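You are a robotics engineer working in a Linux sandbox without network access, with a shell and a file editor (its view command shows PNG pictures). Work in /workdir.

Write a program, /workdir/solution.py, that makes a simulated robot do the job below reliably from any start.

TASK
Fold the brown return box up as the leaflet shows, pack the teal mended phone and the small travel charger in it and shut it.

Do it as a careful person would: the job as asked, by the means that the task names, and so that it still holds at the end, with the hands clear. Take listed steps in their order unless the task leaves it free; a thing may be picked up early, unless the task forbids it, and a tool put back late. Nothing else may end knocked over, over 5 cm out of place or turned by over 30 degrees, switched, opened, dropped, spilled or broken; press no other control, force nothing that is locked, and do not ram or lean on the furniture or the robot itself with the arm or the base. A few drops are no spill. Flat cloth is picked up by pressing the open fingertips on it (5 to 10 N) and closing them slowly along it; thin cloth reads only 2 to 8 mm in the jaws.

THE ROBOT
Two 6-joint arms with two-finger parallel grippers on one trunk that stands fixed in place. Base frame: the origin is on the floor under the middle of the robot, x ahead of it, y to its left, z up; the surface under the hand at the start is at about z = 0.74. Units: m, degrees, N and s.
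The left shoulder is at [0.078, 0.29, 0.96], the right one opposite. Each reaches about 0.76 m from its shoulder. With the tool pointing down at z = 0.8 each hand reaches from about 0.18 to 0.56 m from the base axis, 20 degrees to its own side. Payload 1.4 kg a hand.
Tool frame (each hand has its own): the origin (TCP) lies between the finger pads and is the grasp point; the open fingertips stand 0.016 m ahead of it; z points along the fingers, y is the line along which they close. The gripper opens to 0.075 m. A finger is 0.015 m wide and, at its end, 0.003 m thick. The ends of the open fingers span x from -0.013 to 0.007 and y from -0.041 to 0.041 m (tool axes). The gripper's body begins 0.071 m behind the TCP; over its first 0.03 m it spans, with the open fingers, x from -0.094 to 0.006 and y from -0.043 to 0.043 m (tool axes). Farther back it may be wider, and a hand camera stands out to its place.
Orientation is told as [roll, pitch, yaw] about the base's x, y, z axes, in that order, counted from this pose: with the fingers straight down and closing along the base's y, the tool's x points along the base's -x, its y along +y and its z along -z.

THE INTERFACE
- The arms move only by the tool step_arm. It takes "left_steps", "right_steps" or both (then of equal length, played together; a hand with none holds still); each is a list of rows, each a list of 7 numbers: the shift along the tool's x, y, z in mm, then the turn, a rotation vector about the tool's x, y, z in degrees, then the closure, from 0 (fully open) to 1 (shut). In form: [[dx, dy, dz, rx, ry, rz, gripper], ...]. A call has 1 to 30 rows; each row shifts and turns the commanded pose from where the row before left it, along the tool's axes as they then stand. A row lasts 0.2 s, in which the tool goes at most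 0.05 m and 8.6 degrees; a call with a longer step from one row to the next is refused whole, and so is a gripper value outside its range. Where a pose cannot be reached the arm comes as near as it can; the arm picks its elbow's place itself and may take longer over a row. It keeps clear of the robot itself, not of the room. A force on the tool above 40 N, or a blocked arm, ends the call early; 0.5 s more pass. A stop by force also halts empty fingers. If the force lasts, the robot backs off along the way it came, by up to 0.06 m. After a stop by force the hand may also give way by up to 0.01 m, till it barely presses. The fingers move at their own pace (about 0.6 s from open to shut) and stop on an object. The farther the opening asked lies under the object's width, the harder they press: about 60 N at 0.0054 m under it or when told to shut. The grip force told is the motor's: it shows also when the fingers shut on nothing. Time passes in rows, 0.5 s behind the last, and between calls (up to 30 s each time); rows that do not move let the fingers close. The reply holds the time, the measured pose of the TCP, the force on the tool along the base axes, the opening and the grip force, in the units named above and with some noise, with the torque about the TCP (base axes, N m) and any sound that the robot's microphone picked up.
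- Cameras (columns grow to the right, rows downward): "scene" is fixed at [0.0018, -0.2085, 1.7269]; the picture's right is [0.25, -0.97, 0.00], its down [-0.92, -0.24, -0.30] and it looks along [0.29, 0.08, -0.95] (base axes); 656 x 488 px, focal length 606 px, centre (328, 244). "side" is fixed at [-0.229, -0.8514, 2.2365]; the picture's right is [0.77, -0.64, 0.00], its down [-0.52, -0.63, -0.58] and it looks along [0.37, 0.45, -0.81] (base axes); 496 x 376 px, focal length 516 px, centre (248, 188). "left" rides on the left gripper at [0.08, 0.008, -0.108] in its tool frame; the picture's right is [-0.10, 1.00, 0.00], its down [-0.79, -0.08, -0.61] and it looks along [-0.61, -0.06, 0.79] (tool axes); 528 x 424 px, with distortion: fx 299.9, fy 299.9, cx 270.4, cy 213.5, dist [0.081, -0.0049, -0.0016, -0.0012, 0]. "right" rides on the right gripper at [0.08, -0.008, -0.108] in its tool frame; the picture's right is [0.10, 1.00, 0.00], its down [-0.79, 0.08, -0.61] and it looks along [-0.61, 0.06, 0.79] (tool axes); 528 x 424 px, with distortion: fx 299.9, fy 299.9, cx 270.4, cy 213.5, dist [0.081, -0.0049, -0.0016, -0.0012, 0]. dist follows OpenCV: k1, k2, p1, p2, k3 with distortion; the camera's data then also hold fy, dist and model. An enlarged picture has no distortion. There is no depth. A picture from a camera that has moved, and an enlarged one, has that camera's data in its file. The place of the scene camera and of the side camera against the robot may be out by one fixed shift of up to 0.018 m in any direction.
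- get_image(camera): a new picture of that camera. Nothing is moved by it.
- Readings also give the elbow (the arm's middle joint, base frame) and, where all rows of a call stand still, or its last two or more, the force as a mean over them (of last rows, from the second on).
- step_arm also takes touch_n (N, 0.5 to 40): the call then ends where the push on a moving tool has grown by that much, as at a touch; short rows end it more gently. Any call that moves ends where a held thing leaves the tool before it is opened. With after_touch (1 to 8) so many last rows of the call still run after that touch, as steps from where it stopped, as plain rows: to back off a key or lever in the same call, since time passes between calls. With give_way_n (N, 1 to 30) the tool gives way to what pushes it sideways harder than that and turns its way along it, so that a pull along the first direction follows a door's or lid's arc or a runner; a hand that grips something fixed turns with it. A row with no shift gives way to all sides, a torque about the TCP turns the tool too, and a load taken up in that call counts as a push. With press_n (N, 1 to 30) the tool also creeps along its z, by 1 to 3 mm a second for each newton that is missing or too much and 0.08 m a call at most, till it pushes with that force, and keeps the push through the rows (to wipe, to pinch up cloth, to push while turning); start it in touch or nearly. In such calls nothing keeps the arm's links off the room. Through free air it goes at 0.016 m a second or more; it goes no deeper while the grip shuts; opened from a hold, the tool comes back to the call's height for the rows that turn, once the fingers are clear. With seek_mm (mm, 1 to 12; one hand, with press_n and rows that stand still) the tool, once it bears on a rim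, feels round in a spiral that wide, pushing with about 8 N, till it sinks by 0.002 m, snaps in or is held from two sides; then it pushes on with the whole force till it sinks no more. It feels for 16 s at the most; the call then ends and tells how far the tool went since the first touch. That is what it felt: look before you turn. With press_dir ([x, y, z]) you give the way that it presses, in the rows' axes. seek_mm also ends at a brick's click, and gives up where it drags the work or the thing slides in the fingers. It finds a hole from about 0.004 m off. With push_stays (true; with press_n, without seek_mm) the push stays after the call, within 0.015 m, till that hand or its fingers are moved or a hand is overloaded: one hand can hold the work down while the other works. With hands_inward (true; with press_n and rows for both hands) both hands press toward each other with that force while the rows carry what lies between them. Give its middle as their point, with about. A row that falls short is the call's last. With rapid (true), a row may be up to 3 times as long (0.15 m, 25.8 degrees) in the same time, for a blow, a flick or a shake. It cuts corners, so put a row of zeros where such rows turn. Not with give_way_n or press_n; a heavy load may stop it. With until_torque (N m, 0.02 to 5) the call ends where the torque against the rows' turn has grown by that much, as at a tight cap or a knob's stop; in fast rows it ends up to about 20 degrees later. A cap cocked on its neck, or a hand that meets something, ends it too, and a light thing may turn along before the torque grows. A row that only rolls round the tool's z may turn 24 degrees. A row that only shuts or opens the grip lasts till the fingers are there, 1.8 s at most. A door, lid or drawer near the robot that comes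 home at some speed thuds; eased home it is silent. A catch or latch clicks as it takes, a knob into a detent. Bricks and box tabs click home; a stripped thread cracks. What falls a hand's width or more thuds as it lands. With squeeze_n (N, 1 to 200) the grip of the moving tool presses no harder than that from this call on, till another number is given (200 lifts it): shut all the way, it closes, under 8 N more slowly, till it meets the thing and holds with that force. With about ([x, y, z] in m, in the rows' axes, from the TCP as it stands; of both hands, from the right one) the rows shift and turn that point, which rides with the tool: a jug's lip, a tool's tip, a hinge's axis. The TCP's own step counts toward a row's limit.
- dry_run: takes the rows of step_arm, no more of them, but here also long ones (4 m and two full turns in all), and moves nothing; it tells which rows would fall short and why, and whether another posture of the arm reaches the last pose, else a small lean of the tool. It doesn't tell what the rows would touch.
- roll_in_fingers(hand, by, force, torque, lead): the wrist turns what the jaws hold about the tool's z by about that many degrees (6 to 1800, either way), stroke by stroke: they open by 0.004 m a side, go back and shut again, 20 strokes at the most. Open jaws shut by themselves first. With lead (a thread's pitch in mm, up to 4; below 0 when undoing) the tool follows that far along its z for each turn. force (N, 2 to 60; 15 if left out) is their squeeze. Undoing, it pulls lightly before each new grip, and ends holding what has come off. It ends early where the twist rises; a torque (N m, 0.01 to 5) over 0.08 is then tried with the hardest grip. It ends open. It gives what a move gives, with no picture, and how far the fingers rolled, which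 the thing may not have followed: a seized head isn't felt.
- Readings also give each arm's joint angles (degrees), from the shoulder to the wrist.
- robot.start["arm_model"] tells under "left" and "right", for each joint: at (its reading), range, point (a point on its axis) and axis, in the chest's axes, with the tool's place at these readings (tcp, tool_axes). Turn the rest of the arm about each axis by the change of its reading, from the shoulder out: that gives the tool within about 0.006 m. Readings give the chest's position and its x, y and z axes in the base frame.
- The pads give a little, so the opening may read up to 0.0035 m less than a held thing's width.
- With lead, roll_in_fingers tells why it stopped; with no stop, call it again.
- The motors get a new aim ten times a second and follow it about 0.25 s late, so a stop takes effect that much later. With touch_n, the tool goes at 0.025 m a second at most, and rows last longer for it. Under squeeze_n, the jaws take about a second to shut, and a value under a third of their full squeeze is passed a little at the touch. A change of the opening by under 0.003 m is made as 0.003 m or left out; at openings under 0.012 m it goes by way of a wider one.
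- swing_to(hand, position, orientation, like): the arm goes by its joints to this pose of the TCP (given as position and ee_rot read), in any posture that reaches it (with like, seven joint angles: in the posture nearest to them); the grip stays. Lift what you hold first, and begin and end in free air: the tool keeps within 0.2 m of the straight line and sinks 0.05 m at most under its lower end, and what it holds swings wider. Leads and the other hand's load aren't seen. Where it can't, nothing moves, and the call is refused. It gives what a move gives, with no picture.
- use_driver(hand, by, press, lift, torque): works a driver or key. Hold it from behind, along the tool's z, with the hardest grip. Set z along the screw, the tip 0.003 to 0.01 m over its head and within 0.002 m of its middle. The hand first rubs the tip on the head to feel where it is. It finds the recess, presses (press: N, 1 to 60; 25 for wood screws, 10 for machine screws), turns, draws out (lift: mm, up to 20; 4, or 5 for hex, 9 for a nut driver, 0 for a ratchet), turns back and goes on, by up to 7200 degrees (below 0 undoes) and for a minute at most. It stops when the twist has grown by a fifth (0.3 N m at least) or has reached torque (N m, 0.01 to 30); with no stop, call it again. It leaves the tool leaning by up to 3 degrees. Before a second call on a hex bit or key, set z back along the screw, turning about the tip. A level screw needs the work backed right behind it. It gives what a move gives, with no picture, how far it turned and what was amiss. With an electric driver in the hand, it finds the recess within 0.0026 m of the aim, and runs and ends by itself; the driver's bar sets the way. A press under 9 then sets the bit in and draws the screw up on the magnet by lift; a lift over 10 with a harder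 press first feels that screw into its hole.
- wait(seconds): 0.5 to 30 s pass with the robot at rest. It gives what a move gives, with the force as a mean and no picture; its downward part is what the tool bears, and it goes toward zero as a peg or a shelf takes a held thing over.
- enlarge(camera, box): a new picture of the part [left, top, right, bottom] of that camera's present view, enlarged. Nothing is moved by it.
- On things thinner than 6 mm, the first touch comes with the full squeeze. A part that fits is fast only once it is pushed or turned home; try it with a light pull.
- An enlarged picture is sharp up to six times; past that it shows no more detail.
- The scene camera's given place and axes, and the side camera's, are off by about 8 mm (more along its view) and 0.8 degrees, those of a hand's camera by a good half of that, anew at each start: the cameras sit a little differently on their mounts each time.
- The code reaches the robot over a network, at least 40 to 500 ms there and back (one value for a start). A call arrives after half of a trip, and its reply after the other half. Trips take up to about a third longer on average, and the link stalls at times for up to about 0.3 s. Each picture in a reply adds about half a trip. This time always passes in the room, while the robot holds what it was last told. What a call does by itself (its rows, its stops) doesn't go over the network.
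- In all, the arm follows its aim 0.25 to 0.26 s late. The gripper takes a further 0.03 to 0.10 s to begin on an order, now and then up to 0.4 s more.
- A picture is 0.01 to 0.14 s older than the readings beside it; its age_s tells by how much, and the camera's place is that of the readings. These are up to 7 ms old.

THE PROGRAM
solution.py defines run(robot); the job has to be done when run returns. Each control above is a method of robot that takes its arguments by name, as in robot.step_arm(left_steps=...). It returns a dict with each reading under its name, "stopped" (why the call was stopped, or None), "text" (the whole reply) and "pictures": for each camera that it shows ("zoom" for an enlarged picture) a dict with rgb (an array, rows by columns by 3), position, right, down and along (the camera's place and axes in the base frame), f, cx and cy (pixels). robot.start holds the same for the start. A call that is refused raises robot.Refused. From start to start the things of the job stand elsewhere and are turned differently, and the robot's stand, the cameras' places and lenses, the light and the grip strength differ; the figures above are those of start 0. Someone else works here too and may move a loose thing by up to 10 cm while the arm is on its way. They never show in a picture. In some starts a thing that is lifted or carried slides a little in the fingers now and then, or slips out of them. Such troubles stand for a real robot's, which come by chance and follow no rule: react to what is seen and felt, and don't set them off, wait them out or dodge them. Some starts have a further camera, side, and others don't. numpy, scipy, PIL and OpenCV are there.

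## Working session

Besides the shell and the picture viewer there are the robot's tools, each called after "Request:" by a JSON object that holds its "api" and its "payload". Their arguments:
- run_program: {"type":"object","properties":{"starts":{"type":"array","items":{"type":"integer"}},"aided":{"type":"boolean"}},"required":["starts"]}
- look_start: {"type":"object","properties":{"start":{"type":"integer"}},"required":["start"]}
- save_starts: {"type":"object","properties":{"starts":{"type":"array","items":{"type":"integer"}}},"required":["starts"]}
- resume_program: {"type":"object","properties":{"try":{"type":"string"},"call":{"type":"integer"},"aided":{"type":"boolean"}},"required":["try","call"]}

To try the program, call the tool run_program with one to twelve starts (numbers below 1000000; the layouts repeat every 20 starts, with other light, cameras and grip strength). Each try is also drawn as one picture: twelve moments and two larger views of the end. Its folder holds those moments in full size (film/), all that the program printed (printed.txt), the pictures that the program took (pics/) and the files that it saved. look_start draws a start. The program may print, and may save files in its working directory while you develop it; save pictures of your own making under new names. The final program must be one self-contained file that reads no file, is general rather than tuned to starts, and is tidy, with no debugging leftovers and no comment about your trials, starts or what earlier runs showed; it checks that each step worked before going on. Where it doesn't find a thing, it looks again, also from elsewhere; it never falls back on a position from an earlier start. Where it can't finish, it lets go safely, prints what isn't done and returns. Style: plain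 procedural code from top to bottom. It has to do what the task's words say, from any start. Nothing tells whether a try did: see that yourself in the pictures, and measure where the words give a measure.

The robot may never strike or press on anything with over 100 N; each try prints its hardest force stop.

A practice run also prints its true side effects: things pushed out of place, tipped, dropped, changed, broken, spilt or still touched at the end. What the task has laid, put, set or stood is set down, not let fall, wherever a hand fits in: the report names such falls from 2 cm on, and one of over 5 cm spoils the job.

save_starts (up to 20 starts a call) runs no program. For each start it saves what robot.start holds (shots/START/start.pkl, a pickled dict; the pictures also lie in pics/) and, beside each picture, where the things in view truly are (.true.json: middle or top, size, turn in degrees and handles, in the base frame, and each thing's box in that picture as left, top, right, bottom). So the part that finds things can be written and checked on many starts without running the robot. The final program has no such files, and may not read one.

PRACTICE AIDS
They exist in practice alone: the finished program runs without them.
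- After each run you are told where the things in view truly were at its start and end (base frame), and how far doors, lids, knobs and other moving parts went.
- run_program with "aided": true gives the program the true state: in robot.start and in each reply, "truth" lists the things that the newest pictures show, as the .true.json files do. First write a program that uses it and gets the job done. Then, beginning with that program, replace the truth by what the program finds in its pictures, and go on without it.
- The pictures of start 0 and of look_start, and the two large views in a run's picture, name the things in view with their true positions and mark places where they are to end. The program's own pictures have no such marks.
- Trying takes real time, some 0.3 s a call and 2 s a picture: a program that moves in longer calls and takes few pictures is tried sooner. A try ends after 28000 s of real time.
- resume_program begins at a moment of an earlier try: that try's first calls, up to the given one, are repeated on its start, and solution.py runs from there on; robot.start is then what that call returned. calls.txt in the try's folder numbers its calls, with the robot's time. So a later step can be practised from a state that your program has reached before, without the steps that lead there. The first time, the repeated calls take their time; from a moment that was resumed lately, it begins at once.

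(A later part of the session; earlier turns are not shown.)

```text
  File "<frozen runpy>", line 88, in _run_code
  File "solution.py", line 2575, in run
    until(*steps[0])
    ~~~~~^^^^^^^^^^^
  File "solution.py", line 1305, in until
    observe(before)
    ~~~~~~~^^^^^^^^
  File "solution.py", line 1269, in observe
    tipped = [{**box_state(), "tipped": True}] * (15 < S["angles"]["back"] < 70)
             ~~~~~~~~~~~~~~~~~~~~~~~~~~~~~~~~~~^~~~~~~~~~~~~~~~~~~~~~~~~~~~~~~~~
TypeError: can't multiply sequence by non-int of type 'numpy.bool'

start 1031: the program crashed; ended at 865 s after 517 calls; force stops 0; side effects: none; picture: runs/183_start1031/film.png
truly, at the start (base frame, m): brown return box middle [0.503, 0.169, 0.747], turned -93.0 degrees; teal mended phone middle [0.51, -0.158, 0.754], turned 116.0 degrees; brown return box inside top [0.504, 0.169, 0.749], turned -93.0 degrees; small travel charger middle [0.405, -0.106, 0.757], turned 83.0 degrees; brown return box inner wall middle [0.376, 0.176, 0.747], turned to 0.0 degrees (shut 90.0, open 0.0); brown return box wall top middle [0.399, 0.175, 0.747], turned to 0.0 degrees (shut 90.0, open 0.0); brown return box front wall middle [0.421, 0.173, 0.747], turned to -0.0 degrees (shut 90.0, open 0.0); brown return box left front ear middle [0.426, 0.274, 0.747], turned to -0.0 degrees (shut 90.0, open 0.0); brown return box right front ear middle [0.415, 0.073, 0.747], turned to -0.0 degrees (shut 90.0, open 0.0); brown return box left side middle [0.509, 0.27, 0.747], turned to 0.0 degrees (shut 90.0, open 0.0); brown return box right side middle [0.497, 0.068, 0.747], turned to 0.0 degrees (shut 90.0, open 0.0); brown return box back wall middle [0.584, 0.164, 0.747], turned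 to -0.0 degrees (shut 90.0, open 0.0); brown return box left back ear middle [0.589, 0.265, 0.747], turned to 0.0 degrees (shut 90.0, open 0.0); brown return box right back ear middle [0.577, 0.063, 0.747], turned to 0.0 degrees (shut 90.0, open 0.0); brown return box lid middle [0.66, 0.16, 0.747], turned to 0.0 degrees (shut 90.0, open 0.0); brown return box left lid wing middle [0.667, 0.251, 0.747], turned to 0.0 degrees (shut 90.0, open 0.0)
truly, at the end (base frame, m): brown return box middle [0.366, 0.107, 0.786], turned -4.0 degrees; teal mended phone middle [0.511, -0.158, 0.754], turned 116.0 degrees; brown return box inside top [0.367, 0.109, 0.786], turned -4.0 degrees; small travel charger middle [0.405, -0.105, 0.757], turned 83.0 degrees; brown return box lid flap middle [0.379, 0.313, 0.761], turned to 62.0 degrees (shut 90.0, open 0.0); brown return box left lid wing middle [0.284, 0.258, 0.747], turned to 0.0 degrees (shut 90.0, open 0.0); brown return box lid middle [0.375, 0.25, 0.747], turned to -0.0 degrees (shut 90.0, open 0.0); brown return box left back ear middle [0.31, 0.168, 0.766], turned to 91.6 degrees (shut 90.0, open 0.0); brown return box left side middle [0.285, 0.124, 0.801], turned to 88.5 degrees (shut 90.0, open 0.0); brown return box back wall middle [0.371, 0.174, 0.747], turned to 38.9 degrees (shut 90.0, open 0.0); brown return box right lid wing middle [0.466, 0.247, 0.748], turned to 0.2 degrees (shut 90.0, open 0.0); brown return box left front ear middle [0.307, 0.077, 0.839], turned to 89.5 degrees (shut 90.0, open 0.0); brown return box wall top middle [0.365, 0.086, 0.854], turned to 80.9 degrees (shut 90.0, open 0.0); brown return box right back ear middle [0.43, 0.16, 0.766], turned to 92.9 degrees (shut 90.0, open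 0.0); brown return box inner wall middle [0.365, 0.077, 0.837], turned to 97.9 degrees (shut 90.0, open 0.0); brown return box front wall middle [0.364, 0.071, 0.84], turned to 89.3 degrees (shut 90.0, open 0.0)
truly, parts that move: brown return box inner wall turns from 90 (shut) to 0 (open) degrees: 0 at the start, 0 to 103 on the way, 97.9 at the end; brown return box wall top turns from 90 (shut) to 0 (open) degrees: 0 at the start, -0.2 to 98.2 on the way, 80.9 at the end; brown return box front wall turns from 90 (shut) to 0 (open) degrees: -0 at the start, -1.2 to 91.6 on the way, 89.3 at the end; brown return box left front ear turns from 90 (shut) to 0 (open) degrees: -0 at the start, -1.4 to 152.3 on the way, 89.5 at the end; brown return box right front ear turns from 90 (shut) to 0 (open) degrees: -0 at the start, -1.3 to 150.5 on the way, 89.5 at the end; brown return box left side turns from 90 (shut) to 0 (open) degrees: 0 at the start, -3.6 to 134.8 on the way, 88.5 at the end; brown return box right side turns from 90 (shut) to 0 (open) degrees: 0 at the start, 0 to 134.8 on the way, 88.5 at the end; brown return box back wall turns from 90 (shut) to 0 (open) degrees: -0 at the start, -0.7 to 90.8 on the way, 38.9 at the end
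cal [(7, 6), (7, 8)] edge 0.303 -3 0.328
42 thebox 498,169,-93
64 board' 377,224,-98
109 firsts 380,229,-98 Rside 70
f 2.1 r 58 f 2.1 c -1 169 second 384,223,-98 Lside 76
194 thebox 380,171,-3
300 theear 380,174,-3 LfrE 84 LbkE 92 RfrE 79 RbkE 93
f 3.2 f 3.2 >> 383 click, click p 1 398 frontw 380,181,-3
416 thebox 360,91,-3
460 backwa 360,91,-3 bk 43
f 5.6 [ the other arm] r 50 f 0.7 c 0 Traceback (most recent call last):
  File "<frozen runpy>", line 203, in _run_module_as_main
  File "<frozen runpy>", line 88, in _run_code
  File "solution.py", line 2575, in run
    until(*steps[0])
    ~~~~~^^^^^^^^^^^
  File "solution.py", line 1305, in until
    observe(before)
    ~~~~~~~^^^^^^^^
  File "solution.py", line 1269, in observe
    tipped = [{**box_state(), "tipped": True}] * (15 < S["angles"]["back"] < 70)
             ~~~~~~~~~~~~~~~~~~~~~~~~~~~~~~~~~~^~~~~~~~~~~~~~~~~~~~~~~~~~~~~~~~~
TypeError: can't multiply sequence by non-int of type 'numpy.bool'

start 1032: the program crashed; ended at 819 s after 548 calls; force stops 0; side effects: none; picture: runs/183_start1032/film.png
truly, at the start (base frame, m): brown return box middle [0.494, 0.263, 0.747], turned -73.0 degrees; teal mended phone middle [0.45, -0.063, 0.754], turned -55.0 degrees; brown return box inside top [0.496, 0.263, 0.749], turned -73.0 degrees; small travel charger middle [0.311, -0.119, 0.757], turned -175.0 degrees; brown return box left front ear middle [0.386, 0.335, 0.747], turned to 0.0 degrees (shut 90.0, open 0.0); brown return box left side middle [0.465, 0.359, 0.747], turned to -0.0 degrees (shut 90.0, open 0.0); brown return box left back ear middle [0.542, 0.383, 0.747], turned to 0.0 degrees (shut 90.0, open 0.0); brown return box inner wall middle [0.373, 0.226, 0.747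], turned to 0.0 degrees (shut 90.0, open 0.0); brown return box wall top middle [0.395, 0.232, 0.747], turned to 0.0 degrees (shut 90.0, open 0.0); brown return box front wall middle [0.416, 0.239, 0.747], turned to -0.0 degrees (shut 90.0, open 0.0)
truly, at the end (base frame, m): brown return box middle [0.335, 0.1, 0.785], turned 0.0 degrees; teal mended phone middle [0.45, -0.063, 0.754], turned -55.0 degrees; brown return box inside top [0.335, 0.103, 0.785], turned 0.0 degrees; small travel charger middle [0.311, -0.118, 0.757], turned -175.0 degrees; brown return box lid flap middle [0.334, 0.309, 0.76], turned to 56.5 degrees (shut 90.0, open 0.0); brown return box left lid wing middle [0.243, 0.247, 0.748], turned to 0.1 degrees (shut 90.0, open 0.0); brown return box lid middle [0.334, 0.245, 0.747], turned to 0.0 degrees (shut 90.0, open 0.0); brown return box left back ear middle [0.275, 0.158, 0.766], turned to 93.0 degrees (shut 90.0, open 0.0); brown return box right lid wing middle [0.426, 0.247, 0.748], turned to 0.3 degrees (shut 90.0, open 0.0); brown return box back wall middle [0.334, 0.169, 0.747], turned to 37.9 degrees (shut 90.0, open 0.0); brown return box left side middle [0.253, 0.112, 0.801], turned to 88.4 degrees (shut 90.0, open 0.0); brown return box right back ear middle [0.394, 0.159, 0.765], turned to 90.8 degrees (shut 90.0, open 0.0); brown return box wall top middle [0.335, 0.079, 0.853], turned to 80.6 degrees (shut 90.0, open 0.0); brown return box left front ear middle [0.277, 0.067, 0.837], turned to 89.5 degrees (shut 90.0, open 0.0); brown return box inner wall middle [0.335, 0.07, 0.835], turned to 98.2 degrees (shut 90.0, open 0.0); brown return box front wall middle [0.335, 0.064, 0.839], turned to 89.3 degrees (shut 90.0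, open 0.0)
truly, parts that move: brown return box left front ear turns from 90 (shut) to 0 (open) degrees: 0 at the start, 0 to 149.5 on the way, 89.5 at the end; brown return box left side turns from 90 (shut) to 0 (open) degrees: -0 at the start, -3.8 to 124.7 on the way, 88.4 at the end; brown return box left back ear turns from 90 (shut) to 0 (open) degrees: 0 at the start, 0 to 171 on the way, 93 at the end; brown return box inner wall turns from 90 (shut) to 0 (open) degrees: 0 at the start, 0 to 108.9 on the way, 98.2 at the end; brown return box wall top turns from 90 (shut) to 0 (open) degrees: 0 at the start, -0.2 to 97.5 on the way, 80.6 at the end; brown return box front wall turns from 90 (shut) to 0 (open) degrees: -0 at the start, -0.9 to 91.7 on the way, 89.3 at the end; brown return box right front ear turns from 90 (shut) to 0 (open) degrees: -0 at the start, -0 to 151.6 on the way, 89.5 at the end; brown return box back wall turns from 90 (shut) to 0 (open) degrees: -0 at the start, -0.3 to 90.8 on the way, 37.9 at the end
   again right 6
cal [(7, 6), (6, 19)] edge 0.339 -1 0.255
56 thebox 503,262,-73
74 board' 372,255,-96
120 firsts 375,261,-96 Rside 70
f 1.4 r 58 f 2.8 c -4 182 second 382,248,-94 Lside 70
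206 thebox 386,171,-1
316 theear 386,173,-1 LfrE 82 LbkE 92 RfrE 82 RbkE 91
f 2.5 f 2.5 p 0 >> 418 click, click p 3 433 frontw 383,195,-0
452 thebox 339,90,-1
496 backwa 340,86,-0 bk 41
f 3.5 [ the other arm] [ the other arm] r 42 f 0.0 c -1 Traceback (most recent call last):
  File "<frozen runpy>", line 203, in _run_module_as_main
  File "<frozen runpy>", line 88, in _run_code
  File "solution.py", line 2575, in run
    until(*steps[0])
    ~~~~~^^^^^^^^^^^
  File "solution.py", line 1305, in until
    observe(before)
    ~~~~~~~^^^^^^^^
  File "solution.py", line 1269, in observe
    tipped = [{**box_state(), "tipped": True}] * (15 < S["angles"]["back"] < 70)
             ~~~~~~~~~~~~~~~~~~~~~~~~~~~~~~~~~~^~~~~~~~~~~~~~~~~~~~~~~~~~~~~~~~~
TypeError: can't multiply sequence by non-int of type 'numpy.bool'

start 1033: the program crashed; ended at 862 s after 530 calls; force stops 0; side effects: none; picture: runs/183_start1033/film.png
truly, at the start (base frame, m): brown return box middle [0.463, 0.085, 0.747], turned 119.0 degrees; teal mended phone middle [0.235, -0.242, 0.754], turned -90.0 degrees; brown return box inside top [0.462, 0.084, 0.749], turned 119.0 degrees; small travel charger middle [0.317, -0.254, 0.757], turned -95.0 degrees; brown return box left lid wing middle [0.369, -0.073, 0.747], turned to 0.0 degrees (shut 90.0, open 0.0); black work board middle [0.457, -0.154, 0.743], turned -89.0 degrees; brown return box lid flap middle [0.264, -0.027, 0.747], turned to 0.0 degrees (shut 90.0, open 0.0); brown return box left back ear middle [0.443, -0.042, 0.747], turned to 0.0 degrees (shut 90.0, open 0.0); brown return box lid middle [0.326, 0.008, 0.747], turned to 0.0 degrees (shut 90.0, open 0.0); leaflet middle [0.619, -0.296, 0.879],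 turned -89.0 degrees; brown return box back wall middle [0.392, 0.045, 0.747], turned to -0.0 degrees (shut 90.0, open 0.0); brown return box left side middle [0.513, -0.003, 0.747], turned to 0.0 degrees (shut 90.0, open 0.0); brown return box right side middle [0.413, 0.173, 0.747], turned to 0.0 degrees (shut 90.0, open 0.0); brown return box right front ear middle [0.485, 0.214, 0.747], turned to -0.0 degrees (shut 90.0, open 0.0); brown return box right back ear middle [0.343, 0.133, 0.747], turned to 0.0 degrees (shut 90.0, open 0.0); brown return box right lid wing middle [0.279, 0.086, 0.747], turned to 0.0 degrees (shut 90.0, open 0.0)
truly, at the end (base frame, m): brown return box middle [0.342, 0.024, 0.786], turned 1.0 degrees; teal mended phone middle [0.235, -0.242, 0.754], turned -90.0 degrees; brown return box inside top [0.342, 0.027, 0.786], turned 1.0 degrees; small travel charger middle [0.318, -0.254, 0.757], turned -95.0 degrees; brown return box lid flap middle [0.338, 0.231, 0.761], turned to 64.1 degrees (shut 90.0, open 0.0); brown return box left lid wing middle [0.248, 0.169, 0.748], turned to 0.1 degrees (shut 90.0, open 0.0); brown return box lid middle [0.34, 0.168, 0.747], turned to -0.0 degrees (shut 90.0, open 0.0); brown return box right lid wing middle [0.431, 0.172, 0.748], turned to 0.1 degrees (shut 90.0, open 0.0); brown return box left back ear middle [0.281, 0.081, 0.766], turned to 91.5 degrees (shut 90.0, open 0.0); brown return box back wall middle [0.341, 0.092, 0.747], turned to 38.6 degrees (shut 90.0, open 0.0)
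truly, parts that move: brown return box left lid wing turns from 90 (shut) to 0 (open) degrees: 0 at the start, 0 to 0.1 on the way, 0.1 at the end; brown return box lid flap turns from 90 (shut) to 0 (open) degrees: 0 at the start, -1.5 to 112.4 on the way, 64.1 at the end; brown return box left back ear turns from 90 (shut) to 0 (open) degrees: 0 at the start, -6.3 to 168.8 on the way, 91.5 at the end; brown return box lid turns from 90 (shut) to 0 (open) degrees: 0 at the start, -0.6 to 12.4 on the way, -0 at the end; brown return box back wall turns from 90 (shut) to 0 (open) degrees: -0 at the start, -1.1 to 90.8 on the way, 38.6 at the end; brown return box left side turns from 90 (shut) to 0 (open) degrees: 0 at the start, 0 to 137.9 on the way, 88.4 at the end; brown return box right side turns from 90 (shut) to 0 (open) degrees: 0 at the start, -0.8 to 140.1 on the way, 88.5 at the end; brown return box right front ear turns from 90 (shut) to 0 (open) degrees: -0 at the start, -12.3 to 149.7 on the way, 89.5 at the end
cal [(7, 4), (7, 10)] edge 0.189 2 0.25
42 thebox 468,89,120
60 board' 425,121,91
107 firsts 426,125,92 Lside 72
f 1.4 r 58 f 7.0 c 0 172 second 426,125,91 Rside 80
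195 thebox 382,119,4
300 theear 383,121,4 Lside 67 LfrE 80 LbkE 92 RfrE 79 RbkE 93
f 3.2 f 3.2 p 0 >> 394 click, click p 5 409 frontw 384,136,5
431 thebox 348,16,2
474 backwa 347,11,2 bk 41
f 4.2 r 58 f 2.1 c 1 Traceback (most recent call last):
  File "<frozen runpy>", line 203, in _run_module_as_main
  File "<frozen runpy>", line 88, in _run_code
  File "solution.py", line 2575, in run
    until(*steps[0])
    ~~~~~^^^^^^^^^^^
  File "solution.py", line 1305, in until
    observe(before)
    ~~~~~~~^^^^^^^^
  File "solution.py", line 1269, in observe
    tipped = [{**box_state(), "tipped": True}] * (15 < S["angles"]["back"] < 70)
             ~~~~~~~~~~~~~~~~~~~~~~~~~~~~~~~~~~^~~~~~~~~~~~~~~~~~~~~~~~~~~~~~~~~
TypeError: can't multiply sequence by non-int of type 'numpy.bool'

start 1034: the program crashed; ended at 850 s after 532 calls; force stops 0; side effects: none; picture: runs/183_start1034/film.png
truly, at the start (base frame, m): brown return box middle [0.516, 0.102, 0.747], turned 113.0 degrees; teal mended phone middle [0.485, -0.292, 0.754], turned -117.0 degrees; brown return box inside top [0.515, 0.102, 0.749], turned 113.0 degrees; small travel charger middle [0.33, -0.169, 0.757], turned 27.0 degrees; brown return box left lid wing middle [0.404, -0.044, 0.747], turned to 0.0 degrees (shut 90.0, open 0.0); brown return box lid flap middle [0.305, 0.014, 0.747], turned to 0.0 degrees (shut 90.0, open 0.0); black work board middle [0.551, -0.143, 0.743], turned -86.0 degrees; brown return box left back ear middle [0.481, -0.022, 0.747], turned to 0.0 degrees (shut 90.0, open 0.0); brown return box lid middle [0.371, 0.042, 0.747], turned to 0.0 degrees (shut 90.0, open 0.0); brown return box right back ear middle [0.403, 0.164, 0.747], turned to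 0.0 degrees (shut 90.0, open 0.0); brown return box back wall middle [0.441, 0.071, 0.747], turned to -0.0 degrees (shut 90.0, open 0.0); brown return box right side middle [0.477, 0.196, 0.747], turned to 0.0 degrees (shut 90.0, open 0.0); brown return box left side middle [0.555, 0.009, 0.747], turned to 0.0 degrees (shut 90.0, open 0.0); brown return box right lid wing middle [0.334, 0.125, 0.747], turned to 0.0 degrees (shut 90.0, open 0.0); brown return box right front ear middle [0.553, 0.227, 0.747], turned to -0.0 degrees (shut 90.0, open 0.0); leaflet middle [0.72, -0.276, 0.879], turned -86.0 degrees
truly, at the end (base frame, m): brown return box middle [0.364, 0.024, 0.786], turned 4.0 degrees; teal mended phone middle [0.485, -0.292, 0.754], turned -117.0 degrees; brown return box inside top [0.364, 0.026, 0.786], turned 4.0 degrees; small travel charger middle [0.33, -0.169, 0.757], turned 27.0 degrees; brown return box lid flap middle [0.35, 0.231, 0.761], turned to 60.9 degrees (shut 90.0, open 0.0); brown return box left lid wing middle [0.263, 0.163, 0.748], turned to 0.3 degrees (shut 90.0, open 0.0); brown return box lid middle [0.354, 0.168, 0.747], turned to -0.0 degrees (shut 90.0, open 0.0); brown return box right lid wing middle [0.445, 0.176, 0.748], turned to 0.1 degrees (shut 90.0, open 0.0); brown return box left back ear middle [0.301, 0.075, 0.767], turned to 98.9 degrees (shut 90.0, open 0.0)
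truly, parts that move: brown return box left lid wing turns from 90 (shut) to 0 (open) degrees: 0 at the start, 0 to 0.3 on the way, 0.3 at the end; brown return box lid flap turns from 90 (shut) to 0 (open) degrees: 0 at the start, -1.4 to 107.7 on the way, 60.9 at the end; brown return box left back ear turns from 90 (shut) to 0 (open) degrees: 0 at the start, -3.1 to 172 on the way, 98.9 at the end; brown return box lid turns from 90 (shut) to 0 (open) degrees: 0 at the start, -0.7 to 14.4 on the way, -0 at the end; brown return box right back ear turns from 90 (shut) to 0 (open) degrees: 0 at the start, -3.3 to 167.3 on the way, 91.8 at the end; brown return box back wall turns from 90 (shut) to 0 (open) degrees: -0 at the start, -1.5 to 91.1 on the way, 38.9 at the end; brown return box right side turns from 90 (shut) to 0 (open) degrees: 0 at the start, -2.3 to 136.1 on the way, 88.4 at the end; brown return box left side turns from 90 (shut) to 0 (open) degrees: 0 at the start, 0 to 136 on the way, 88.5 at the end
cal [(7, 5), (7, 14)] edge 0.189 4 0.254
42 thebox 508,104,113
60 board' 430,112,96
104 firsts 431,118,97 Lside 72
f 2.1 r 58 f 3.5 c 0 168 second 434,116,95 Rside 77
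190 thebox 383,119,6
301 theear 385,122,7 LfrE 85 LbkE 99 RfrE 79 RbkE 93
f 3.2 f 3.2 p 0 >> 394 click, click p 5 409 frontw 384,140,8
430 thebox 358,11,4
472 backwa 357,10,4 bk 41
f 2.8 r 58 f 1.4 c 0 Traceback (most recent call last):
  File "<frozen runpy>", line 203, in _run_module_as_main
  File "<frozen runpy>", line 88, in _run_code
  File "solution.py", line 2575, in run
    until(*steps[0])
    ~~~~~^^^^^^^^^^^
  File "solution.py", line 1305, in until
    observe(before)
    ~~~~~~~^^^^^^^^
  File "solution.py", line 1269, in observe
    tipped = [{**box_state(), "tipped": True}] * (15 < S["angles"]["back"] < 70)
             ~~~~~~~~~~~~~~~~~~~~~~~~~~~~~~~~~~^~~~~~~~~~~~~~~~~~~~~~~~~~~~~~~~~
TypeError: can't multiply sequence by non-int of type 'numpy.bool'

start 1035: the program crashed; ended at 739 s after 522 calls; force stops 0; side effects: none; picture: runs/183_start1035/film.png
truly, at the start (base frame, m): brown return box middle [0.448, 0.102, 0.747], turned -93.0 degrees; teal mended phone middle [0.437, -0.17, 0.754], turned 100.0 degrees; brown return box inside top [0.45, 0.102, 0.749], turned -93.0 degrees; small travel charger middle [0.356, -0.198, 0.757], turned -155.0 degrees; brown return box inner wall middle [0.322, 0.108, 0.747], turned to 0.0 degrees (shut 90.0, open 0.0); brown return box wall top middle [0.344, 0.107, 0.747], turned to 0.0 degrees (shut 90.0, open 0.0); brown return box front wall middle [0.367, 0.106, 0.747], turned to -0.0 degrees (shut 90.0, open 0.0); brown return box left front ear middle [0.371, 0.207, 0.747], turned to -0.0 degrees (shut 90.0, open 0.0); black work board middle [0.453, -0.149, 0.743], turned -90.0 degrees; brown return box right front ear middle [0.361, 0.005, 0.747], turned to -0.0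 degrees (shut 90.0, open 0.0); brown return box left side middle [0.453, 0.203, 0.747], turned to -0.0 degrees (shut 90.0, open 0.0); brown return box right side middle [0.444, 0.001, 0.747], turned to 0.0 degrees (shut 90.0, open 0.0); leaflet middle [0.612, -0.294, 0.879], turned -90.0 degrees; brown return box back wall middle [0.529, 0.099, 0.747], turned to -0.0 degrees (shut 90.0, open 0.0); brown return box left back ear middle [0.533, 0.199, 0.747], turned to 0.0 degrees (shut 90.0, open 0.0); brown return box right back ear middle [0.524, -0.002, 0.747], turned to 0.0 degrees (shut 90.0, open 0.0)
truly, at the end (base frame, m): brown return box middle [0.341, 0.031, 0.786], turned 0.0 degrees; teal mended phone middle [0.437, -0.17, 0.754], turned 100.0 degrees; brown return box inside top [0.341, 0.034, 0.786], turned 0.0 degrees; small travel charger middle [0.356, -0.198, 0.757], turned -155.0 degrees; brown return box lid flap middle [0.342, 0.24, 0.762], turned to 54.8 degrees (shut 90.0, open 0.0); brown return box left lid wing middle [0.251, 0.178, 0.748], turned to 0.1 degrees (shut 90.0, open 0.0); brown return box lid middle [0.342, 0.175, 0.748], turned to 0.8 degrees (shut 90.0, open 0.0); brown return box right lid wing middle [0.433, 0.177, 0.748], turned to 0.1 degrees (shut 90.0, open 0.0); brown return box left back ear middle [0.281, 0.089, 0.766], turned to 91.7 degrees (shut 90.0, open 0.0); brown return box back wall middle [0.341, 0.099, 0.747], turned to 38.4 degrees (shut 90.0, open 0.0); leaflet middle [0.612, -0.293, 0.879], turned -90.0 degrees
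truly, parts that move: brown return box inner wall turns from 90 (shut) to 0 (open) degrees: 0 at the start, 0 to 109 on the way, 98.4 at the end; brown return box wall top turns from 90 (shut) to 0 (open) degrees: 0 at the start, -0.2 to 98 on the way, 80.4 at the end; brown return box front wall turns from 90 (shut) to 0 (open) degrees: -0 at the start, -1.3 to 91.8 on the way, 89.3 at the end; brown return box left front ear turns from 90 (shut) to 0 (open) degrees: -0 at the start, -1.3 to 150.2 on the way, 89.5 at the end; brown return box right front ear turns from 90 (shut) to 0 (open) degrees: -0 at the start, -2.5 to 152.5 on the way, 89.5 at the end; brown return box left side turns from 90 (shut) to 0 (open) degrees: -0 at the start, -1.7 to 134.6 on the way, 88.7 at the end; brown return box right side turns from 90 (shut) to 0 (open) degrees: 0 at the start, 0 to 135.7 on the way, 88.5 at the end; brown return box back wall turns from 90 (shut) to 0 (open) degrees: -0 at the start, -1.1 to 90.8 on the way, 38.4 at the end
cal [(7, 6), (7, 12)] edge 0.194 0 0.25
42 thebox 450,105,-92
60 board' 378,120,-94
107 firsts 381,125,-95 Rside 70
f 2.1 r 58 f 1.4 c -6 168 second 393,115,-93 Lside 72
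194 thebox 386,124,0
302 theear 386,125,-0 LfrE 81 LbkE 92 RfrE 80 RbkE 92
f 2.5 f 2.5 >> 395 click, click p 5 410 frontw 386,133,0
429 thebox 344,20,0
471 backwa 343,18,0 bk 35 lid 11
f 2.8 r 58 f 0.0 c 1 Traceback (most recent call last):
  File "<frozen runpy>", line 203, in _run_module_as_main
  File "<frozen runpy>", line 88, in _run_code
  File "solution.py", line 2575, in run
    until(*steps[0])
    ~~~~~^^^^^^^^^^^
  File "solution.py", line 1305, in until
    observe(before)
    ~~~~~~~^^^^^^^^
  File "solution.py", line 1269, in observe
    tipped = [{**box_state(), "tipped": True}] * (15 < S["angles"]["back"] < 70)
             ~~~~~~~~~~~~~~~~~~~~~~~~~~~~~~~~~~^~~~~~~~~~~~~~~~~~~~~~~~~~~~~~~~~
TypeError: can't multiply sequence by non-int of type 'numpy.bool'

start 1036: the program crashed; ended at 792 s after 533 calls; force stops 0; side effects: none; picture: runs/183_start1036/film.png
truly, at the start (base frame, m): brown return box middle [0.427, 0.083, 0.747], turned -48.0 degrees; teal mended phone middle [0.303, -0.234, 0.754], turned 26.0 degrees; brown return box inside top [0.428, 0.084, 0.749], turned -48.0 degrees; small travel charger middle [0.311, -0.324, 0.757], turned 176.0 degrees; brown return box left front ear middle [0.298, 0.103, 0.747], turned to 0.0 degrees (shut 90.0, open 0.0); brown return box front wall middle [0.366, 0.029, 0.747], turned to -0.0 degrees (shut 90.0, open 0.0); brown return box wall top middle [0.349, 0.013, 0.747], turned to 0.0 degrees (shut 90.0, open 0.0); brown return box inner wall middle [0.332, -0.002, 0.747], turned to 0.0 degrees (shut 90.0, open 0.0); brown return box left side middle [0.359, 0.158, 0.747], turned to 0.0 degrees (shut 90.0, open 0.0); black work board middle [0.479, -0.204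, 0.743], turned -91.0 degrees; brown return box left back ear middle [0.42, 0.212, 0.747], turned to 0.0 degrees (shut 90.0, open 0.0); brown return box right front ear middle [0.432, -0.048, 0.747], turned to -0.0 degrees (shut 90.0, open 0.0); brown return box back wall middle [0.487, 0.137, 0.747], turned to 0.0 degrees (shut 90.0, open 0.0); brown return box right side middle [0.494, 0.007, 0.747], turned to -0.0 degrees (shut 90.0, open 0.0); brown return box right back ear middle [0.554, 0.061, 0.747], turned to 0.0 degrees (shut 90.0, open 0.0); leaflet middle [0.634, -0.353, 0.879], turned -91.0 degrees
truly, at the end (base frame, m): brown return box middle [0.337, -0.023, 0.786], turned -2.0 degrees; teal mended phone middle [0.303, -0.234, 0.754], turned 26.0 degrees; brown return box inside top [0.337, -0.021, 0.786], turned -2.0 degrees; small travel charger middle [0.311, -0.323, 0.757], turned 176.0 degrees; brown return box lid flap middle [0.343, 0.185, 0.762], turned to 61.1 degrees (shut 90.0, open 0.0); brown return box left lid wing middle [0.25, 0.126, 0.748], turned to 0.1 degrees (shut 90.0, open 0.0); brown return box left front ear middle [0.278, -0.055, 0.837], turned to 89.5 degrees (shut 90.0, open 0.0); black work board middle [0.479, -0.203, 0.743], turned -91.0 degrees; brown return box lid middle [0.341, 0.121, 0.748], turned to 0.4 degrees (shut 90.0, open 0.0); brown return box front wall middle [0.336, -0.059, 0.839], turned to 89.4 degrees (shut 90.0, open 0.0); leaflet middle [0.634, -0.352, 0.879], turned -91.0 degrees; brown return box inner wall middle [0.336, -0.053, 0.836], turned to 100.1 degrees (shut 90.0, open 0.0); brown return box wall top middle [0.336, -0.044, 0.853], turned to 78.6 degrees (shut 90.0, open 0.0)
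truly, parts that move: brown return box left front ear turns from 90 (shut) to 0 (open) degrees: 0 at the start, -1.4 to 146.7 on the way, 89.5 at the end; brown return box front wall turns from 90 (shut) to 0 (open) degrees: -0 at the start, -1.2 to 91.7 on the way, 89.4 at the end; brown return box wall top turns from 90 (shut) to 0 (open) degrees: 0 at the start, -0.2 to 98.4 on the way, 78.6 at the end; brown return box inner wall turns from 90 (shut) to 0 (open) degrees: 0 at the start, 0 to 108.8 on the way, 100.1 at the end; brown return box left side turns from 90 (shut) to 0 (open) degrees: 0 at the start, -1.5 to 134.8 on the way, 88.8 at the end; brown return box left back ear turns from 90 (shut) to 0 (open) degrees: 0 at the start, -1.4 to 168.1 on the way, 92.2 at the end; brown return box right front ear turns from 90 (shut) to 0 (open) degrees: -0 at the start, -3 to 156.2 on the way, 89.5 at the end; brown return box back wall turns from 90 (shut) to 0 (open) degrees: 0 at the start, -0.9 to 90.7 on the way, 38.2 at the end
cal [(7, 2), (7, 10)] edge 0.132 -2 0.229
42 thebox 430,76,-49
63 board' 363,58,-92
107 firsts 367,62,-92 Rside 72
f 1.4 r 58 f 3.5 c -5 170 second 378,53,-90 Lside 76
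SHORT set_grip:407/slide_box ["right row 1 (row 1: the arm can't take that pose from this posture;  0.0 m and 3.0)"]
196 thebox 378,55,-6
303 theear 378,57,-6 LfrE 79 LbkE 92 RfrE 83 RbkE 90
f 2.5 f 2.5 >> 394 click, click p 7 409 frontw 379,69,-6
430 thebox 339,-39,-2
475 backwa 337,-44,-2 bk 42
f 2.1 r 58 f 2.1 c 0 Traceback (most recent call last):
  File "<frozen runpy>", line 203, in _run_module_as_main
  File "<frozen runpy>", line 88, in _run_code
  File "solution.py", line 2575, in run
    until(*steps[0])
    ~~~~~^^^^^^^^^^^
  File "solution.py", line 1305, in until
    observe(before)
    ~~~~~~~^^^^^^^^
  File "solution.py", line 1269, in observe
    tipped = [{**box_state(), "tipped": True}] * (15 < S["angles"]["back"] < 70)
             ~~~~~~~~~~~~~~~~~~~~~~~~~~~~~~~~~~^~~~~~~~~~~~~~~~~~~~~~~~~~~~~~~~~
TypeError: can't multiply sequence by non-int of type 'numpy.bool'

start 1037: the program crashed; ended at 821 s after 536 calls; force stops 0; side effects: none; picture: runs/183_start1037/film.png
truly, at the start (base frame, m): brown return box middle [0.465, 0.187, 0.747], turned -169.0 degrees; teal mended phone middle [0.519, -0.172, 0.754], turned 147.0 degrees; brown return box inside top [0.465, 0.185, 0.749], turned -169.0 degrees; small travel charger middle [0.391, -0.178, 0.757], turned 164.0 degrees; brown return box right front ear middle [0.35, 0.248, 0.747], turned to -0.0 degrees (shut 90.0, open 0.0); brown return box inner wall middle [0.441, 0.311, 0.747], turned to -0.0 degrees (shut 90.0, open 0.0); brown return box wall top middle [0.445, 0.289, 0.747], turned to -0.0 degrees (shut 90.0, open 0.0); brown return box front wall middle [0.45, 0.266, 0.747], turned to -0.0 degrees (shut 90.0, open 0.0); brown return box right side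 middle [0.366, 0.167, 0.747], turned to -0.0 degrees (shut 90.0, open 0.0); brown return box left front ear middle [0.548, 0.287, 0.747], turned to -0.0 degrees (shut 90.0, open 0.0); brown return box right back ear middle [0.382, 0.088, 0.747], turned to 0.0 degrees (shut 90.0, open 0.0); brown return box left side middle [0.564, 0.206, 0.747], turned to 0.0 degrees (shut 90.0, open 0.0)
truly, at the end (base frame, m): brown return box middle [0.351, 0.076, 0.785], turned -2.0 degrees; teal mended phone middle [0.519, -0.172, 0.754], turned 147.0 degrees; brown return box inside top [0.351, 0.078, 0.785], turned -2.0 degrees; small travel charger middle [0.391, -0.178, 0.757], turned 164.0 degrees; brown return box lid flap middle [0.359, 0.284, 0.761], turned to 58.8 degrees (shut 90.0, open 0.0); brown return box left lid wing middle [0.265, 0.226, 0.748], turned to 0.1 degrees (shut 90.0, open 0.0); brown return box lid middle [0.356, 0.22, 0.747], turned to -0.0 degrees (shut 90.0, open 0.0); brown return box left back ear middle [0.294, 0.135, 0.766], turned to 92.5 degrees (shut 90.0, open 0.0); brown return box right lid wing middle [0.448, 0.219, 0.748], turned to 0.0 degrees (shut 90.0, open 0.0); brown return box back wall middle [0.354, 0.144, 0.747], turned to 37.9 degrees (shut 90.0, open 0.0); brown return box left side middle [0.27, 0.091, 0.801], turned to 89.2 degrees (shut 90.0, open 0.0); brown return box right back ear middle [0.413, 0.131, 0.766], turned to 92.5 degrees (shut 90.0, open 0.0); brown return box wall top middle [0.351, 0.054, 0.853], turned to 78.8 degrees (shut 90.0, open 0.0); brown return box left front ear middle [0.293, 0.044, 0.837], turned to 89.5 degrees (shut 90.0, open 0.0)
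truly, parts that move: brown return box right front ear turns from 90 (shut) to 0 (open) degrees: -0 at the start, -7.8 to 149.9 on the way, 89.5 at the end; brown return box inner wall turns from 90 (shut) to 0 (open) degrees: -0 at the start, -0 to 109 on the way, 99.9 at the end; brown return box wall top turns from 90 (shut) to 0 (open) degrees: -0 at the start, -0.2 to 98.2 on the way, 78.8 at the end; brown return box front wall turns from 90 (shut) to 0 (open) degrees: -0 at the start, -1.3 to 91.6 on the way, 89.3 at the end; brown return box right side turns from 90 (shut) to 0 (open) degrees: -0 at the start, -0 to 138.3 on the way, 88.4 at the end; brown return box left front ear turns from 90 (shut) to 0 (open) degrees: -0 at the start, -0 to 150.4 on the way, 89.5 at the end; brown return box right back ear turns from 90 (shut) to 0 (open) degrees: 0 at the start, -7.7 to 168.4 on the way, 92.5 at the end; brown return box left side turns from 90 (shut) to 0 (open) degrees: 0 at the start, -0.6 to 131.6 on the way, 89.2 at the end
cal [(7, 6), (7, 8)] edge 0.237 -1 0.301
42 thebox 455,186,-169
64 board' 381,211,-84
85 board' 370,173,-92
130 firsts 374,179,-92 Rside 73
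f 1.4 r 58 f 3.5 c -4 189 second 383,171,-90 Lside 75
209 thebox 384,167,-1
311 theear 384,170,-1 LfrE 83 LbkE 91 RfrE 81 RbkE 91
f 3.2 f 3.2 >> 398 click, click p 6 413 frontw 381,174,-1
435 thebox 343,65,-1
477 backwa 340,60,-1 bk 39
f 4.2 [ the other arm] r 50 f 0.7 c 0 Traceback (most recent call last):
  File "<frozen runpy>", line 203, in _run_module_as_main
  File "<frozen runpy>", line 88, in _run_code
  File "solution.py", line 2575, in run
    until(*steps[0])
    ~~~~~^^^^^^^^^^^
  File "solution.py", line 1305, in until
    observe(before)
    ~~~~~~~^^^^^^^^
  File "solution.py", line 1269, in observe
    tipped = [{**box_state(), "tipped": True}] * (15 < S["angles"]["back"] < 70)
             ~~~~~~~~~~~~~~~~~~~~~~~~~~~~~~~~~~^~~~~~~~~~~~~~~~~~~~~~~~~~~~~~~~~
TypeError: can't multiply sequence by non-int of type 'numpy.bool'

start 1039: the program crashed; ended at 916 s after 527 calls; force stops 0; side effects: none; picture: runs/183_start1039/film.png
truly, at the start (base frame, m): brown return box middle [0.487, 0.169, 0.747], turned -20.0 degrees; teal mended phone middle [0.529, -0.157, 0.754], turned 62.0 degrees; brown return box inside top [0.488, 0.17, 0.749], turned -20.0 degrees; small travel charger middle [0.493, -0.052, 0.757], turned 148.0 degrees; brown return box left lid wing middle [0.455, 0.35, 0.747], turned to 0.0 degrees (shut 90.0, open 0.0); brown return box left back ear middle [0.419, 0.279, 0.747], turned to 0.0 degrees (shut 90.0, open 0.0); brown return box left side middle [0.392, 0.203, 0.747], turned to 0.0 degrees (shut 90.0, open 0.0); brown return box lid flap middle [0.564, 0.384, 0.747], turned to -0.0 degrees (shut 90.0, open 0.0); brown return box lid middle [0.54, 0.317, 0.747], turned to -0.0 degrees (shut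 90.0, open 0.0); brown return box back wall middle [0.514, 0.245, 0.747], turned to 0.0 degrees (shut 90.0, open 0.0); brown return box left front ear middle [0.364, 0.125, 0.747], turned to 0.0 degrees (shut 90.0, open 0.0)
truly, at the end (base frame, m): brown return box middle [0.381, 0.098, 0.786], turned -5.0 degrees; teal mended phone middle [0.529, -0.156, 0.754], turned 62.0 degrees; brown return box inside top [0.381, 0.1, 0.786], turned -5.0 degrees; small travel charger middle [0.493, -0.051, 0.757], turned 148.0 degrees; brown return box lid flap middle [0.397, 0.304, 0.761], turned to 66.5 degrees (shut 90.0, open 0.0); brown return box left lid wing middle [0.301, 0.251, 0.747], turned to -0.0 degrees (shut 90.0, open 0.0); brown return box lid middle [0.392, 0.242, 0.747], turned to -0.0 degrees (shut 90.0, open 0.0); brown return box left back ear middle [0.326, 0.16, 0.766], turned to 92.7 degrees (shut 90.0, open 0.0); brown return box left side middle [0.3, 0.117, 0.801], turned to 88.5 degrees (shut 90.0, open 0.0); brown return box back wall middle [0.386, 0.166, 0.747], turned to 38.2 degrees (shut 90.0, open 0.0); brown return box right lid wing middle [0.483, 0.237, 0.748], turned to 0.4 degrees (shut 90.0, open 0.0); brown return box left front ear middle [0.32, 0.069, 0.837], turned to 89.5 degrees (shut 90.0, open 0.0); brown return box wall top middle [0.379, 0.077, 0.853], turned to 78.3 degrees (shut 90.0, open 0.0); brown return box right back ear middle [0.445, 0.15, 0.766], turned to 93.1 degrees (shut 90.0, open 0.0); brown return box inner wall middle [0.378, 0.068, 0.836], turned to 100.4 degrees (shut 90.0, open 0.0); brown return box front wall middle [0.378, 0.062, 0.839], turned to 89.4 degrees (shut 90.0, open 0.0)
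truly, parts that move: brown return box left lid wing turns from 90 (shut) to 0 (open) degrees: 0 at the start, 0 to 0 on the way, -0 at the end; brown return box left back ear turns from 90 (shut) to 0 (open) degrees: 0 at the start, 0 to 167.4 on the way, 92.7 at the end; brown return box left side turns from 90 (shut) to 0 (open) degrees: 0 at the start, -2.3 to 126.7 on the way, 88.5 at the end; brown return box lid flap turns from 90 (shut) to 0 (open) degrees: -0 at the start, -1.3 to 121 on the way, 66.5 at the end; brown return box lid turns from 90 (shut) to 0 (open) degrees: -0 at the start, -0.2 to 9.6 on the way, -0 at the end; brown return box back wall turns from 90 (shut) to 0 (open) degrees: 0 at the start, -0.5 to 90.8 on the way, 38.2 at the end; brown return box left front ear turns from 90 (shut) to 0 (open) degrees: 0 at the start, 0 to 146.3 on the way, 89.5 at the end; brown return box front wall turns from 90 (shut) to 0 (open) degrees: 0 at the start, -0.9 to 91.6 on the way, 89.4 at the end
cal [(6, 0), (7, 8)] edge 0.313 -3 0.344
42 thebox 484,173,-19
64 board' 404,235,-94
109 firsts 406,241,-95 Rside 73
f 2.1 r 58 f 6.3 c -5 174 second 415,227,-93 Lside 74
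197 thebox 390,168,-4
302 theear 392,172,-4 LfrE 80 LbkE 93 RfrE 80 RbkE 93
f 4.6 f 4.6 p 7 >> 393 click, click 406 frontw 390,178,-4
428 thebox 376,90,-3
471 backwa 376,84,-4 bk 41
f 4.9 r 58 f 1.4 c 2 Traceback (most recent call last):
  File "<frozen runpy>", line 203, in _run_module_as_main
  File "<frozen runpy>", line 88, in _run_code
  File "solution.py", line 2575, in run
    until(*steps[0])
    ~~~~~^^^^^^^^^^^
  File "solution.py", line 1305, in until
    observe(before)
    ~~~~~~~^^^^^^^^
  File "solution.py", line 1269, in observe
    tipped = [{**box_state(), "tipped": True}] * (15 < S["angles"]["back"] < 70)
             ~~~~~~~~~~~~~~~~~~~~~~~~~~~~~~~~~~^~~~~~~~~~~~~~~~~~~~~~~~~~~~~~~~~
TypeError: can't multiply sequence by non-int of type 'numpy.bool'

start 1008: the program crashed; ended at 802 s after 556 calls; force stops 0; side effects: none; picture: runs/183_start1008/film.png
truly, at the start (base frame, m): brown return box middle [0.536, 0.14, 0.747], turned 144.0 degrees; teal mended phone middle [0.603, -0.223, 0.754], turned 87.0 degrees; brown return box inside top [0.535, 0.139, 0.749], turned 144.0 degrees; small travel charger middle [0.392, -0.221, 0.757], turned -114.0 degrees; brown return box right front ear middle [0.502, 0.266, 0.747], turned to -0.0 degrees (shut 90.0, open 0.0); brown return box right side middle [0.454, 0.2, 0.747], turned to 0.0 degrees (shut 90.0, open 0.0); brown return box right back ear middle [0.407, 0.134, 0.747], turned to 0.0 degrees (shut 90.0, open 0.0); brown return box wall top middle [0.597, 0.225, 0.747], turned to -0.0 degrees (shut 90.0, open 0.0); brown return box front wall middle [0.583, 0.206, 0.747], turned to -0.0 degrees (shut 90.0, open 0.0); brown return box inner wall middle [0.61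, 0.243, 0.747], turned to -0.0 degrees (shut 90.0, open 0.0); brown return box right lid wing middle [0.368, 0.065, 0.747], turned to 0.0 degrees (shut 90.0, open 0.0)
truly, at the end (base frame, m): brown return box middle [0.368, 0.054, 0.786], turned 0.0 degrees; teal mended phone middle [0.603, -0.223, 0.754], turned 87.0 degrees; brown return box inside top [0.368, 0.056, 0.786], turned 0.0 degrees; small travel charger middle [0.392, -0.221, 0.757], turned -114.0 degrees; brown return box lid flap middle [0.368, 0.262, 0.761], turned to 59.4 degrees (shut 90.0, open 0.0); brown return box left lid wing middle [0.277, 0.201, 0.747], turned to 0.0 degrees (shut 90.0, open 0.0); brown return box lid middle [0.368, 0.198, 0.747], turned to -0.0 degrees (shut 90.0, open 0.0); brown return box left back ear middle [0.308, 0.111, 0.766], turned to 92.9 degrees (shut 90.0, open 0.0); brown return box right lid wing middle [0.459, 0.2, 0.748], turned to 0.1 degrees (shut 90.0, open 0.0); brown return box back wall middle [0.368, 0.122, 0.747], turned to 38.4 degrees (shut 90.0, open 0.0); brown return box left side middle [0.286, 0.066, 0.801], turned to 88.8 degrees (shut 90.0, open 0.0)
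truly, parts that move: brown return box right front ear turns from 90 (shut) to 0 (open) degrees: -0 at the start, -6.5 to 152.2 on the way, 89.5 at the end; brown return box right side turns from 90 (shut) to 0 (open) degrees: 0 at the start, -2.4 to 137.5 on the way, 88.4 at the end; brown return box right back ear turns from 90 (shut) to 0 (open) degrees: 0 at the start, -6.5 to 168.9 on the way, 90.9 at the end; brown return box wall top turns from 90 (shut) to 0 (open) degrees: -0 at the start, -0.1 to 96.9 on the way, 79.6 at the end; brown return box front wall turns from 90 (shut) to 0 (open) degrees: -0 at the start, -1.2 to 91.7 on the way, 89.3 at the end; brown return box inner wall turns from 90 (shut) to 0 (open) degrees: -0 at the start, -0 to 109 on the way, 99.1 at the end; brown return box right lid wing turns from 90 (shut) to 0 (open) degrees: 0 at the start, 0 to 0.1 on the way, 0.1 at the end; brown return box back wall turns from 90 (shut) to 0 (open) degrees: -0 at the start, -1.3 to 90.8 on the way, 38.4 at the end
cal [(7, 2), (7, 6)] edge 0.214 0 0.328
42 thebox 539,137,144
60 board' 435,137,92
103 firsts 437,142,93 Lside 72
f 1.4 r 58 f 5.6 c -2 170 second 440,139,92 Rside 78
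193 thebox 379,145,3
301 theear 381,149,2 LfrE 78 LbkE 91 RfrE 84 RbkE 90
f 2.5 f 2.5 p 0 p 8 >> 423 click, click p 4 438 frontw 379,174,4
460 thebox 374,40,1
500 backwa 371,37,0 bk 37
f 5.6 r 58 f 0.7 c 0 Traceback (most recent call last):
  File "<frozen runpy>", line 203, in _run_module_as_main
  File "<frozen runpy>", line 88, in _run_code
  File "solution.py", line 2575, in run
    until(*steps[0])
    ~~~~~^^^^^^^^^^^
  File "solution.py", line 1305, in until
    observe(before)
    ~~~~~~~^^^^^^^^
  File "solution.py", line 1269, in observe
    tipped = [{**box_state(), "tipped": True}] * (15 < S["angles"]["back"] < 70)
             ~~~~~~~~~~~~~~~~~~~~~~~~~~~~~~~~~~^~~~~~~~~~~~~~~~~~~~~~~~~~~~~~~~~
TypeError: can't multiply sequence by non-int of type 'numpy.bool'
```

```bash
cd /workdir; cat mk.sh; grep -n "tipped" src/*.py; wc -l src/*.py
```

```text
#!/bin/bash
# ./mk.sh final | ./mk.sh (dev build, whole job) | ./mk.sh x.py (dev build with another run)
cd /workdir/src
if [ "$1" = final ]; then
  cat a_core.py b_see.py c_box.py c_fit.py d_move.py e_cal.py f_fold.py g_lid.py h_things.py i_run.py | grep -v '  # dev$' > ../solution.py
else
  cat a_core.py b_see.py c_box.py c_fit.py d_move.py e_cal.py f_fold.py g_lid.py h_things.py dev.py i_run.py "$@" > ../solution.py
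fi
python3 -m py_compile ../solution.py && python3 ../w/undef.py ../solution.py
src/a_core.py:412:    S.update(robot=robot, clicks=0, scene_fix=np.zeros(6), calibrated=False, tipped=False, missed=np.zeros(2))
src/c_fit.py:37:    """Where each panel is. A tipped box rests on its back wall and lid, with the tray in the air."""
src/c_fit.py:39:    if state["tipped"]:
src/c_fit.py:176:    return {**S["angles"], "x": S["box"][0, 3] * 1000, "y": S["box"][1, 3] * 1000, "yaw": yaw_of(S["box"]) / DEG, "tipped": S["tipped"]}
src/d_move.py:236:    """Find the box as the last step should have left it, as it was before, or tipped; look farther and from elsewhere if need be."""
src/d_move.py:237:    tipped = [{**box_state(), "tipped": True}] * (15 < S["angles"]["back"] < 70)
src/d_move.py:238:    guesses, helpers = [box_state(), before] + tipped, []
src/d_move.py:252:            S["tipped"] = state["tipped"] and state["back"] > 12
src/d_move.py:254:        guesses = [{**guess, "x": state["x"], "y": state["y"], "yaw": state["yaw"]} for guess in [state, box_state()] + tipped]
src/d_move.py:261:    """Do a step and look at the outcome, again where it has not worked. A box that has been left tipped is set level first."""
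src/d_move.py:263:        if done() and not S["tipped"]:
src/d_move.py:268:            (rock_back if S["tipped"] else step)()
src/d_move.py:275:    if not done() or S["tipped"]:
src/dev.py:33:    S.setdefault("missed", np.zeros(2)); S.setdefault("tipped", False)
src/dev.py:135:    line += " TIPPED" * state["tipped"]
src/f_fold.py:152:        peek("tipped", "left")  # dev
src/g_lid.py:107:    S["tipped"] = False
src/x.py:7:    if S["tipped"] or S.get("blind"):
   419 src/a_core.py
   394 src/b_see.py
    43 src/c_box.py
   176 src/c_fit.py
   276 src/d_move.py
   233 src/dev.py
    77 src/e_cal.py
   466 src/f_fold.py
    13 src/full.py
   166 src/g_lid.py
   198 src/h_things.py
   132 src/i_run.py
    10 src/x.py
    30 src/x_things.py
  2633 total
```

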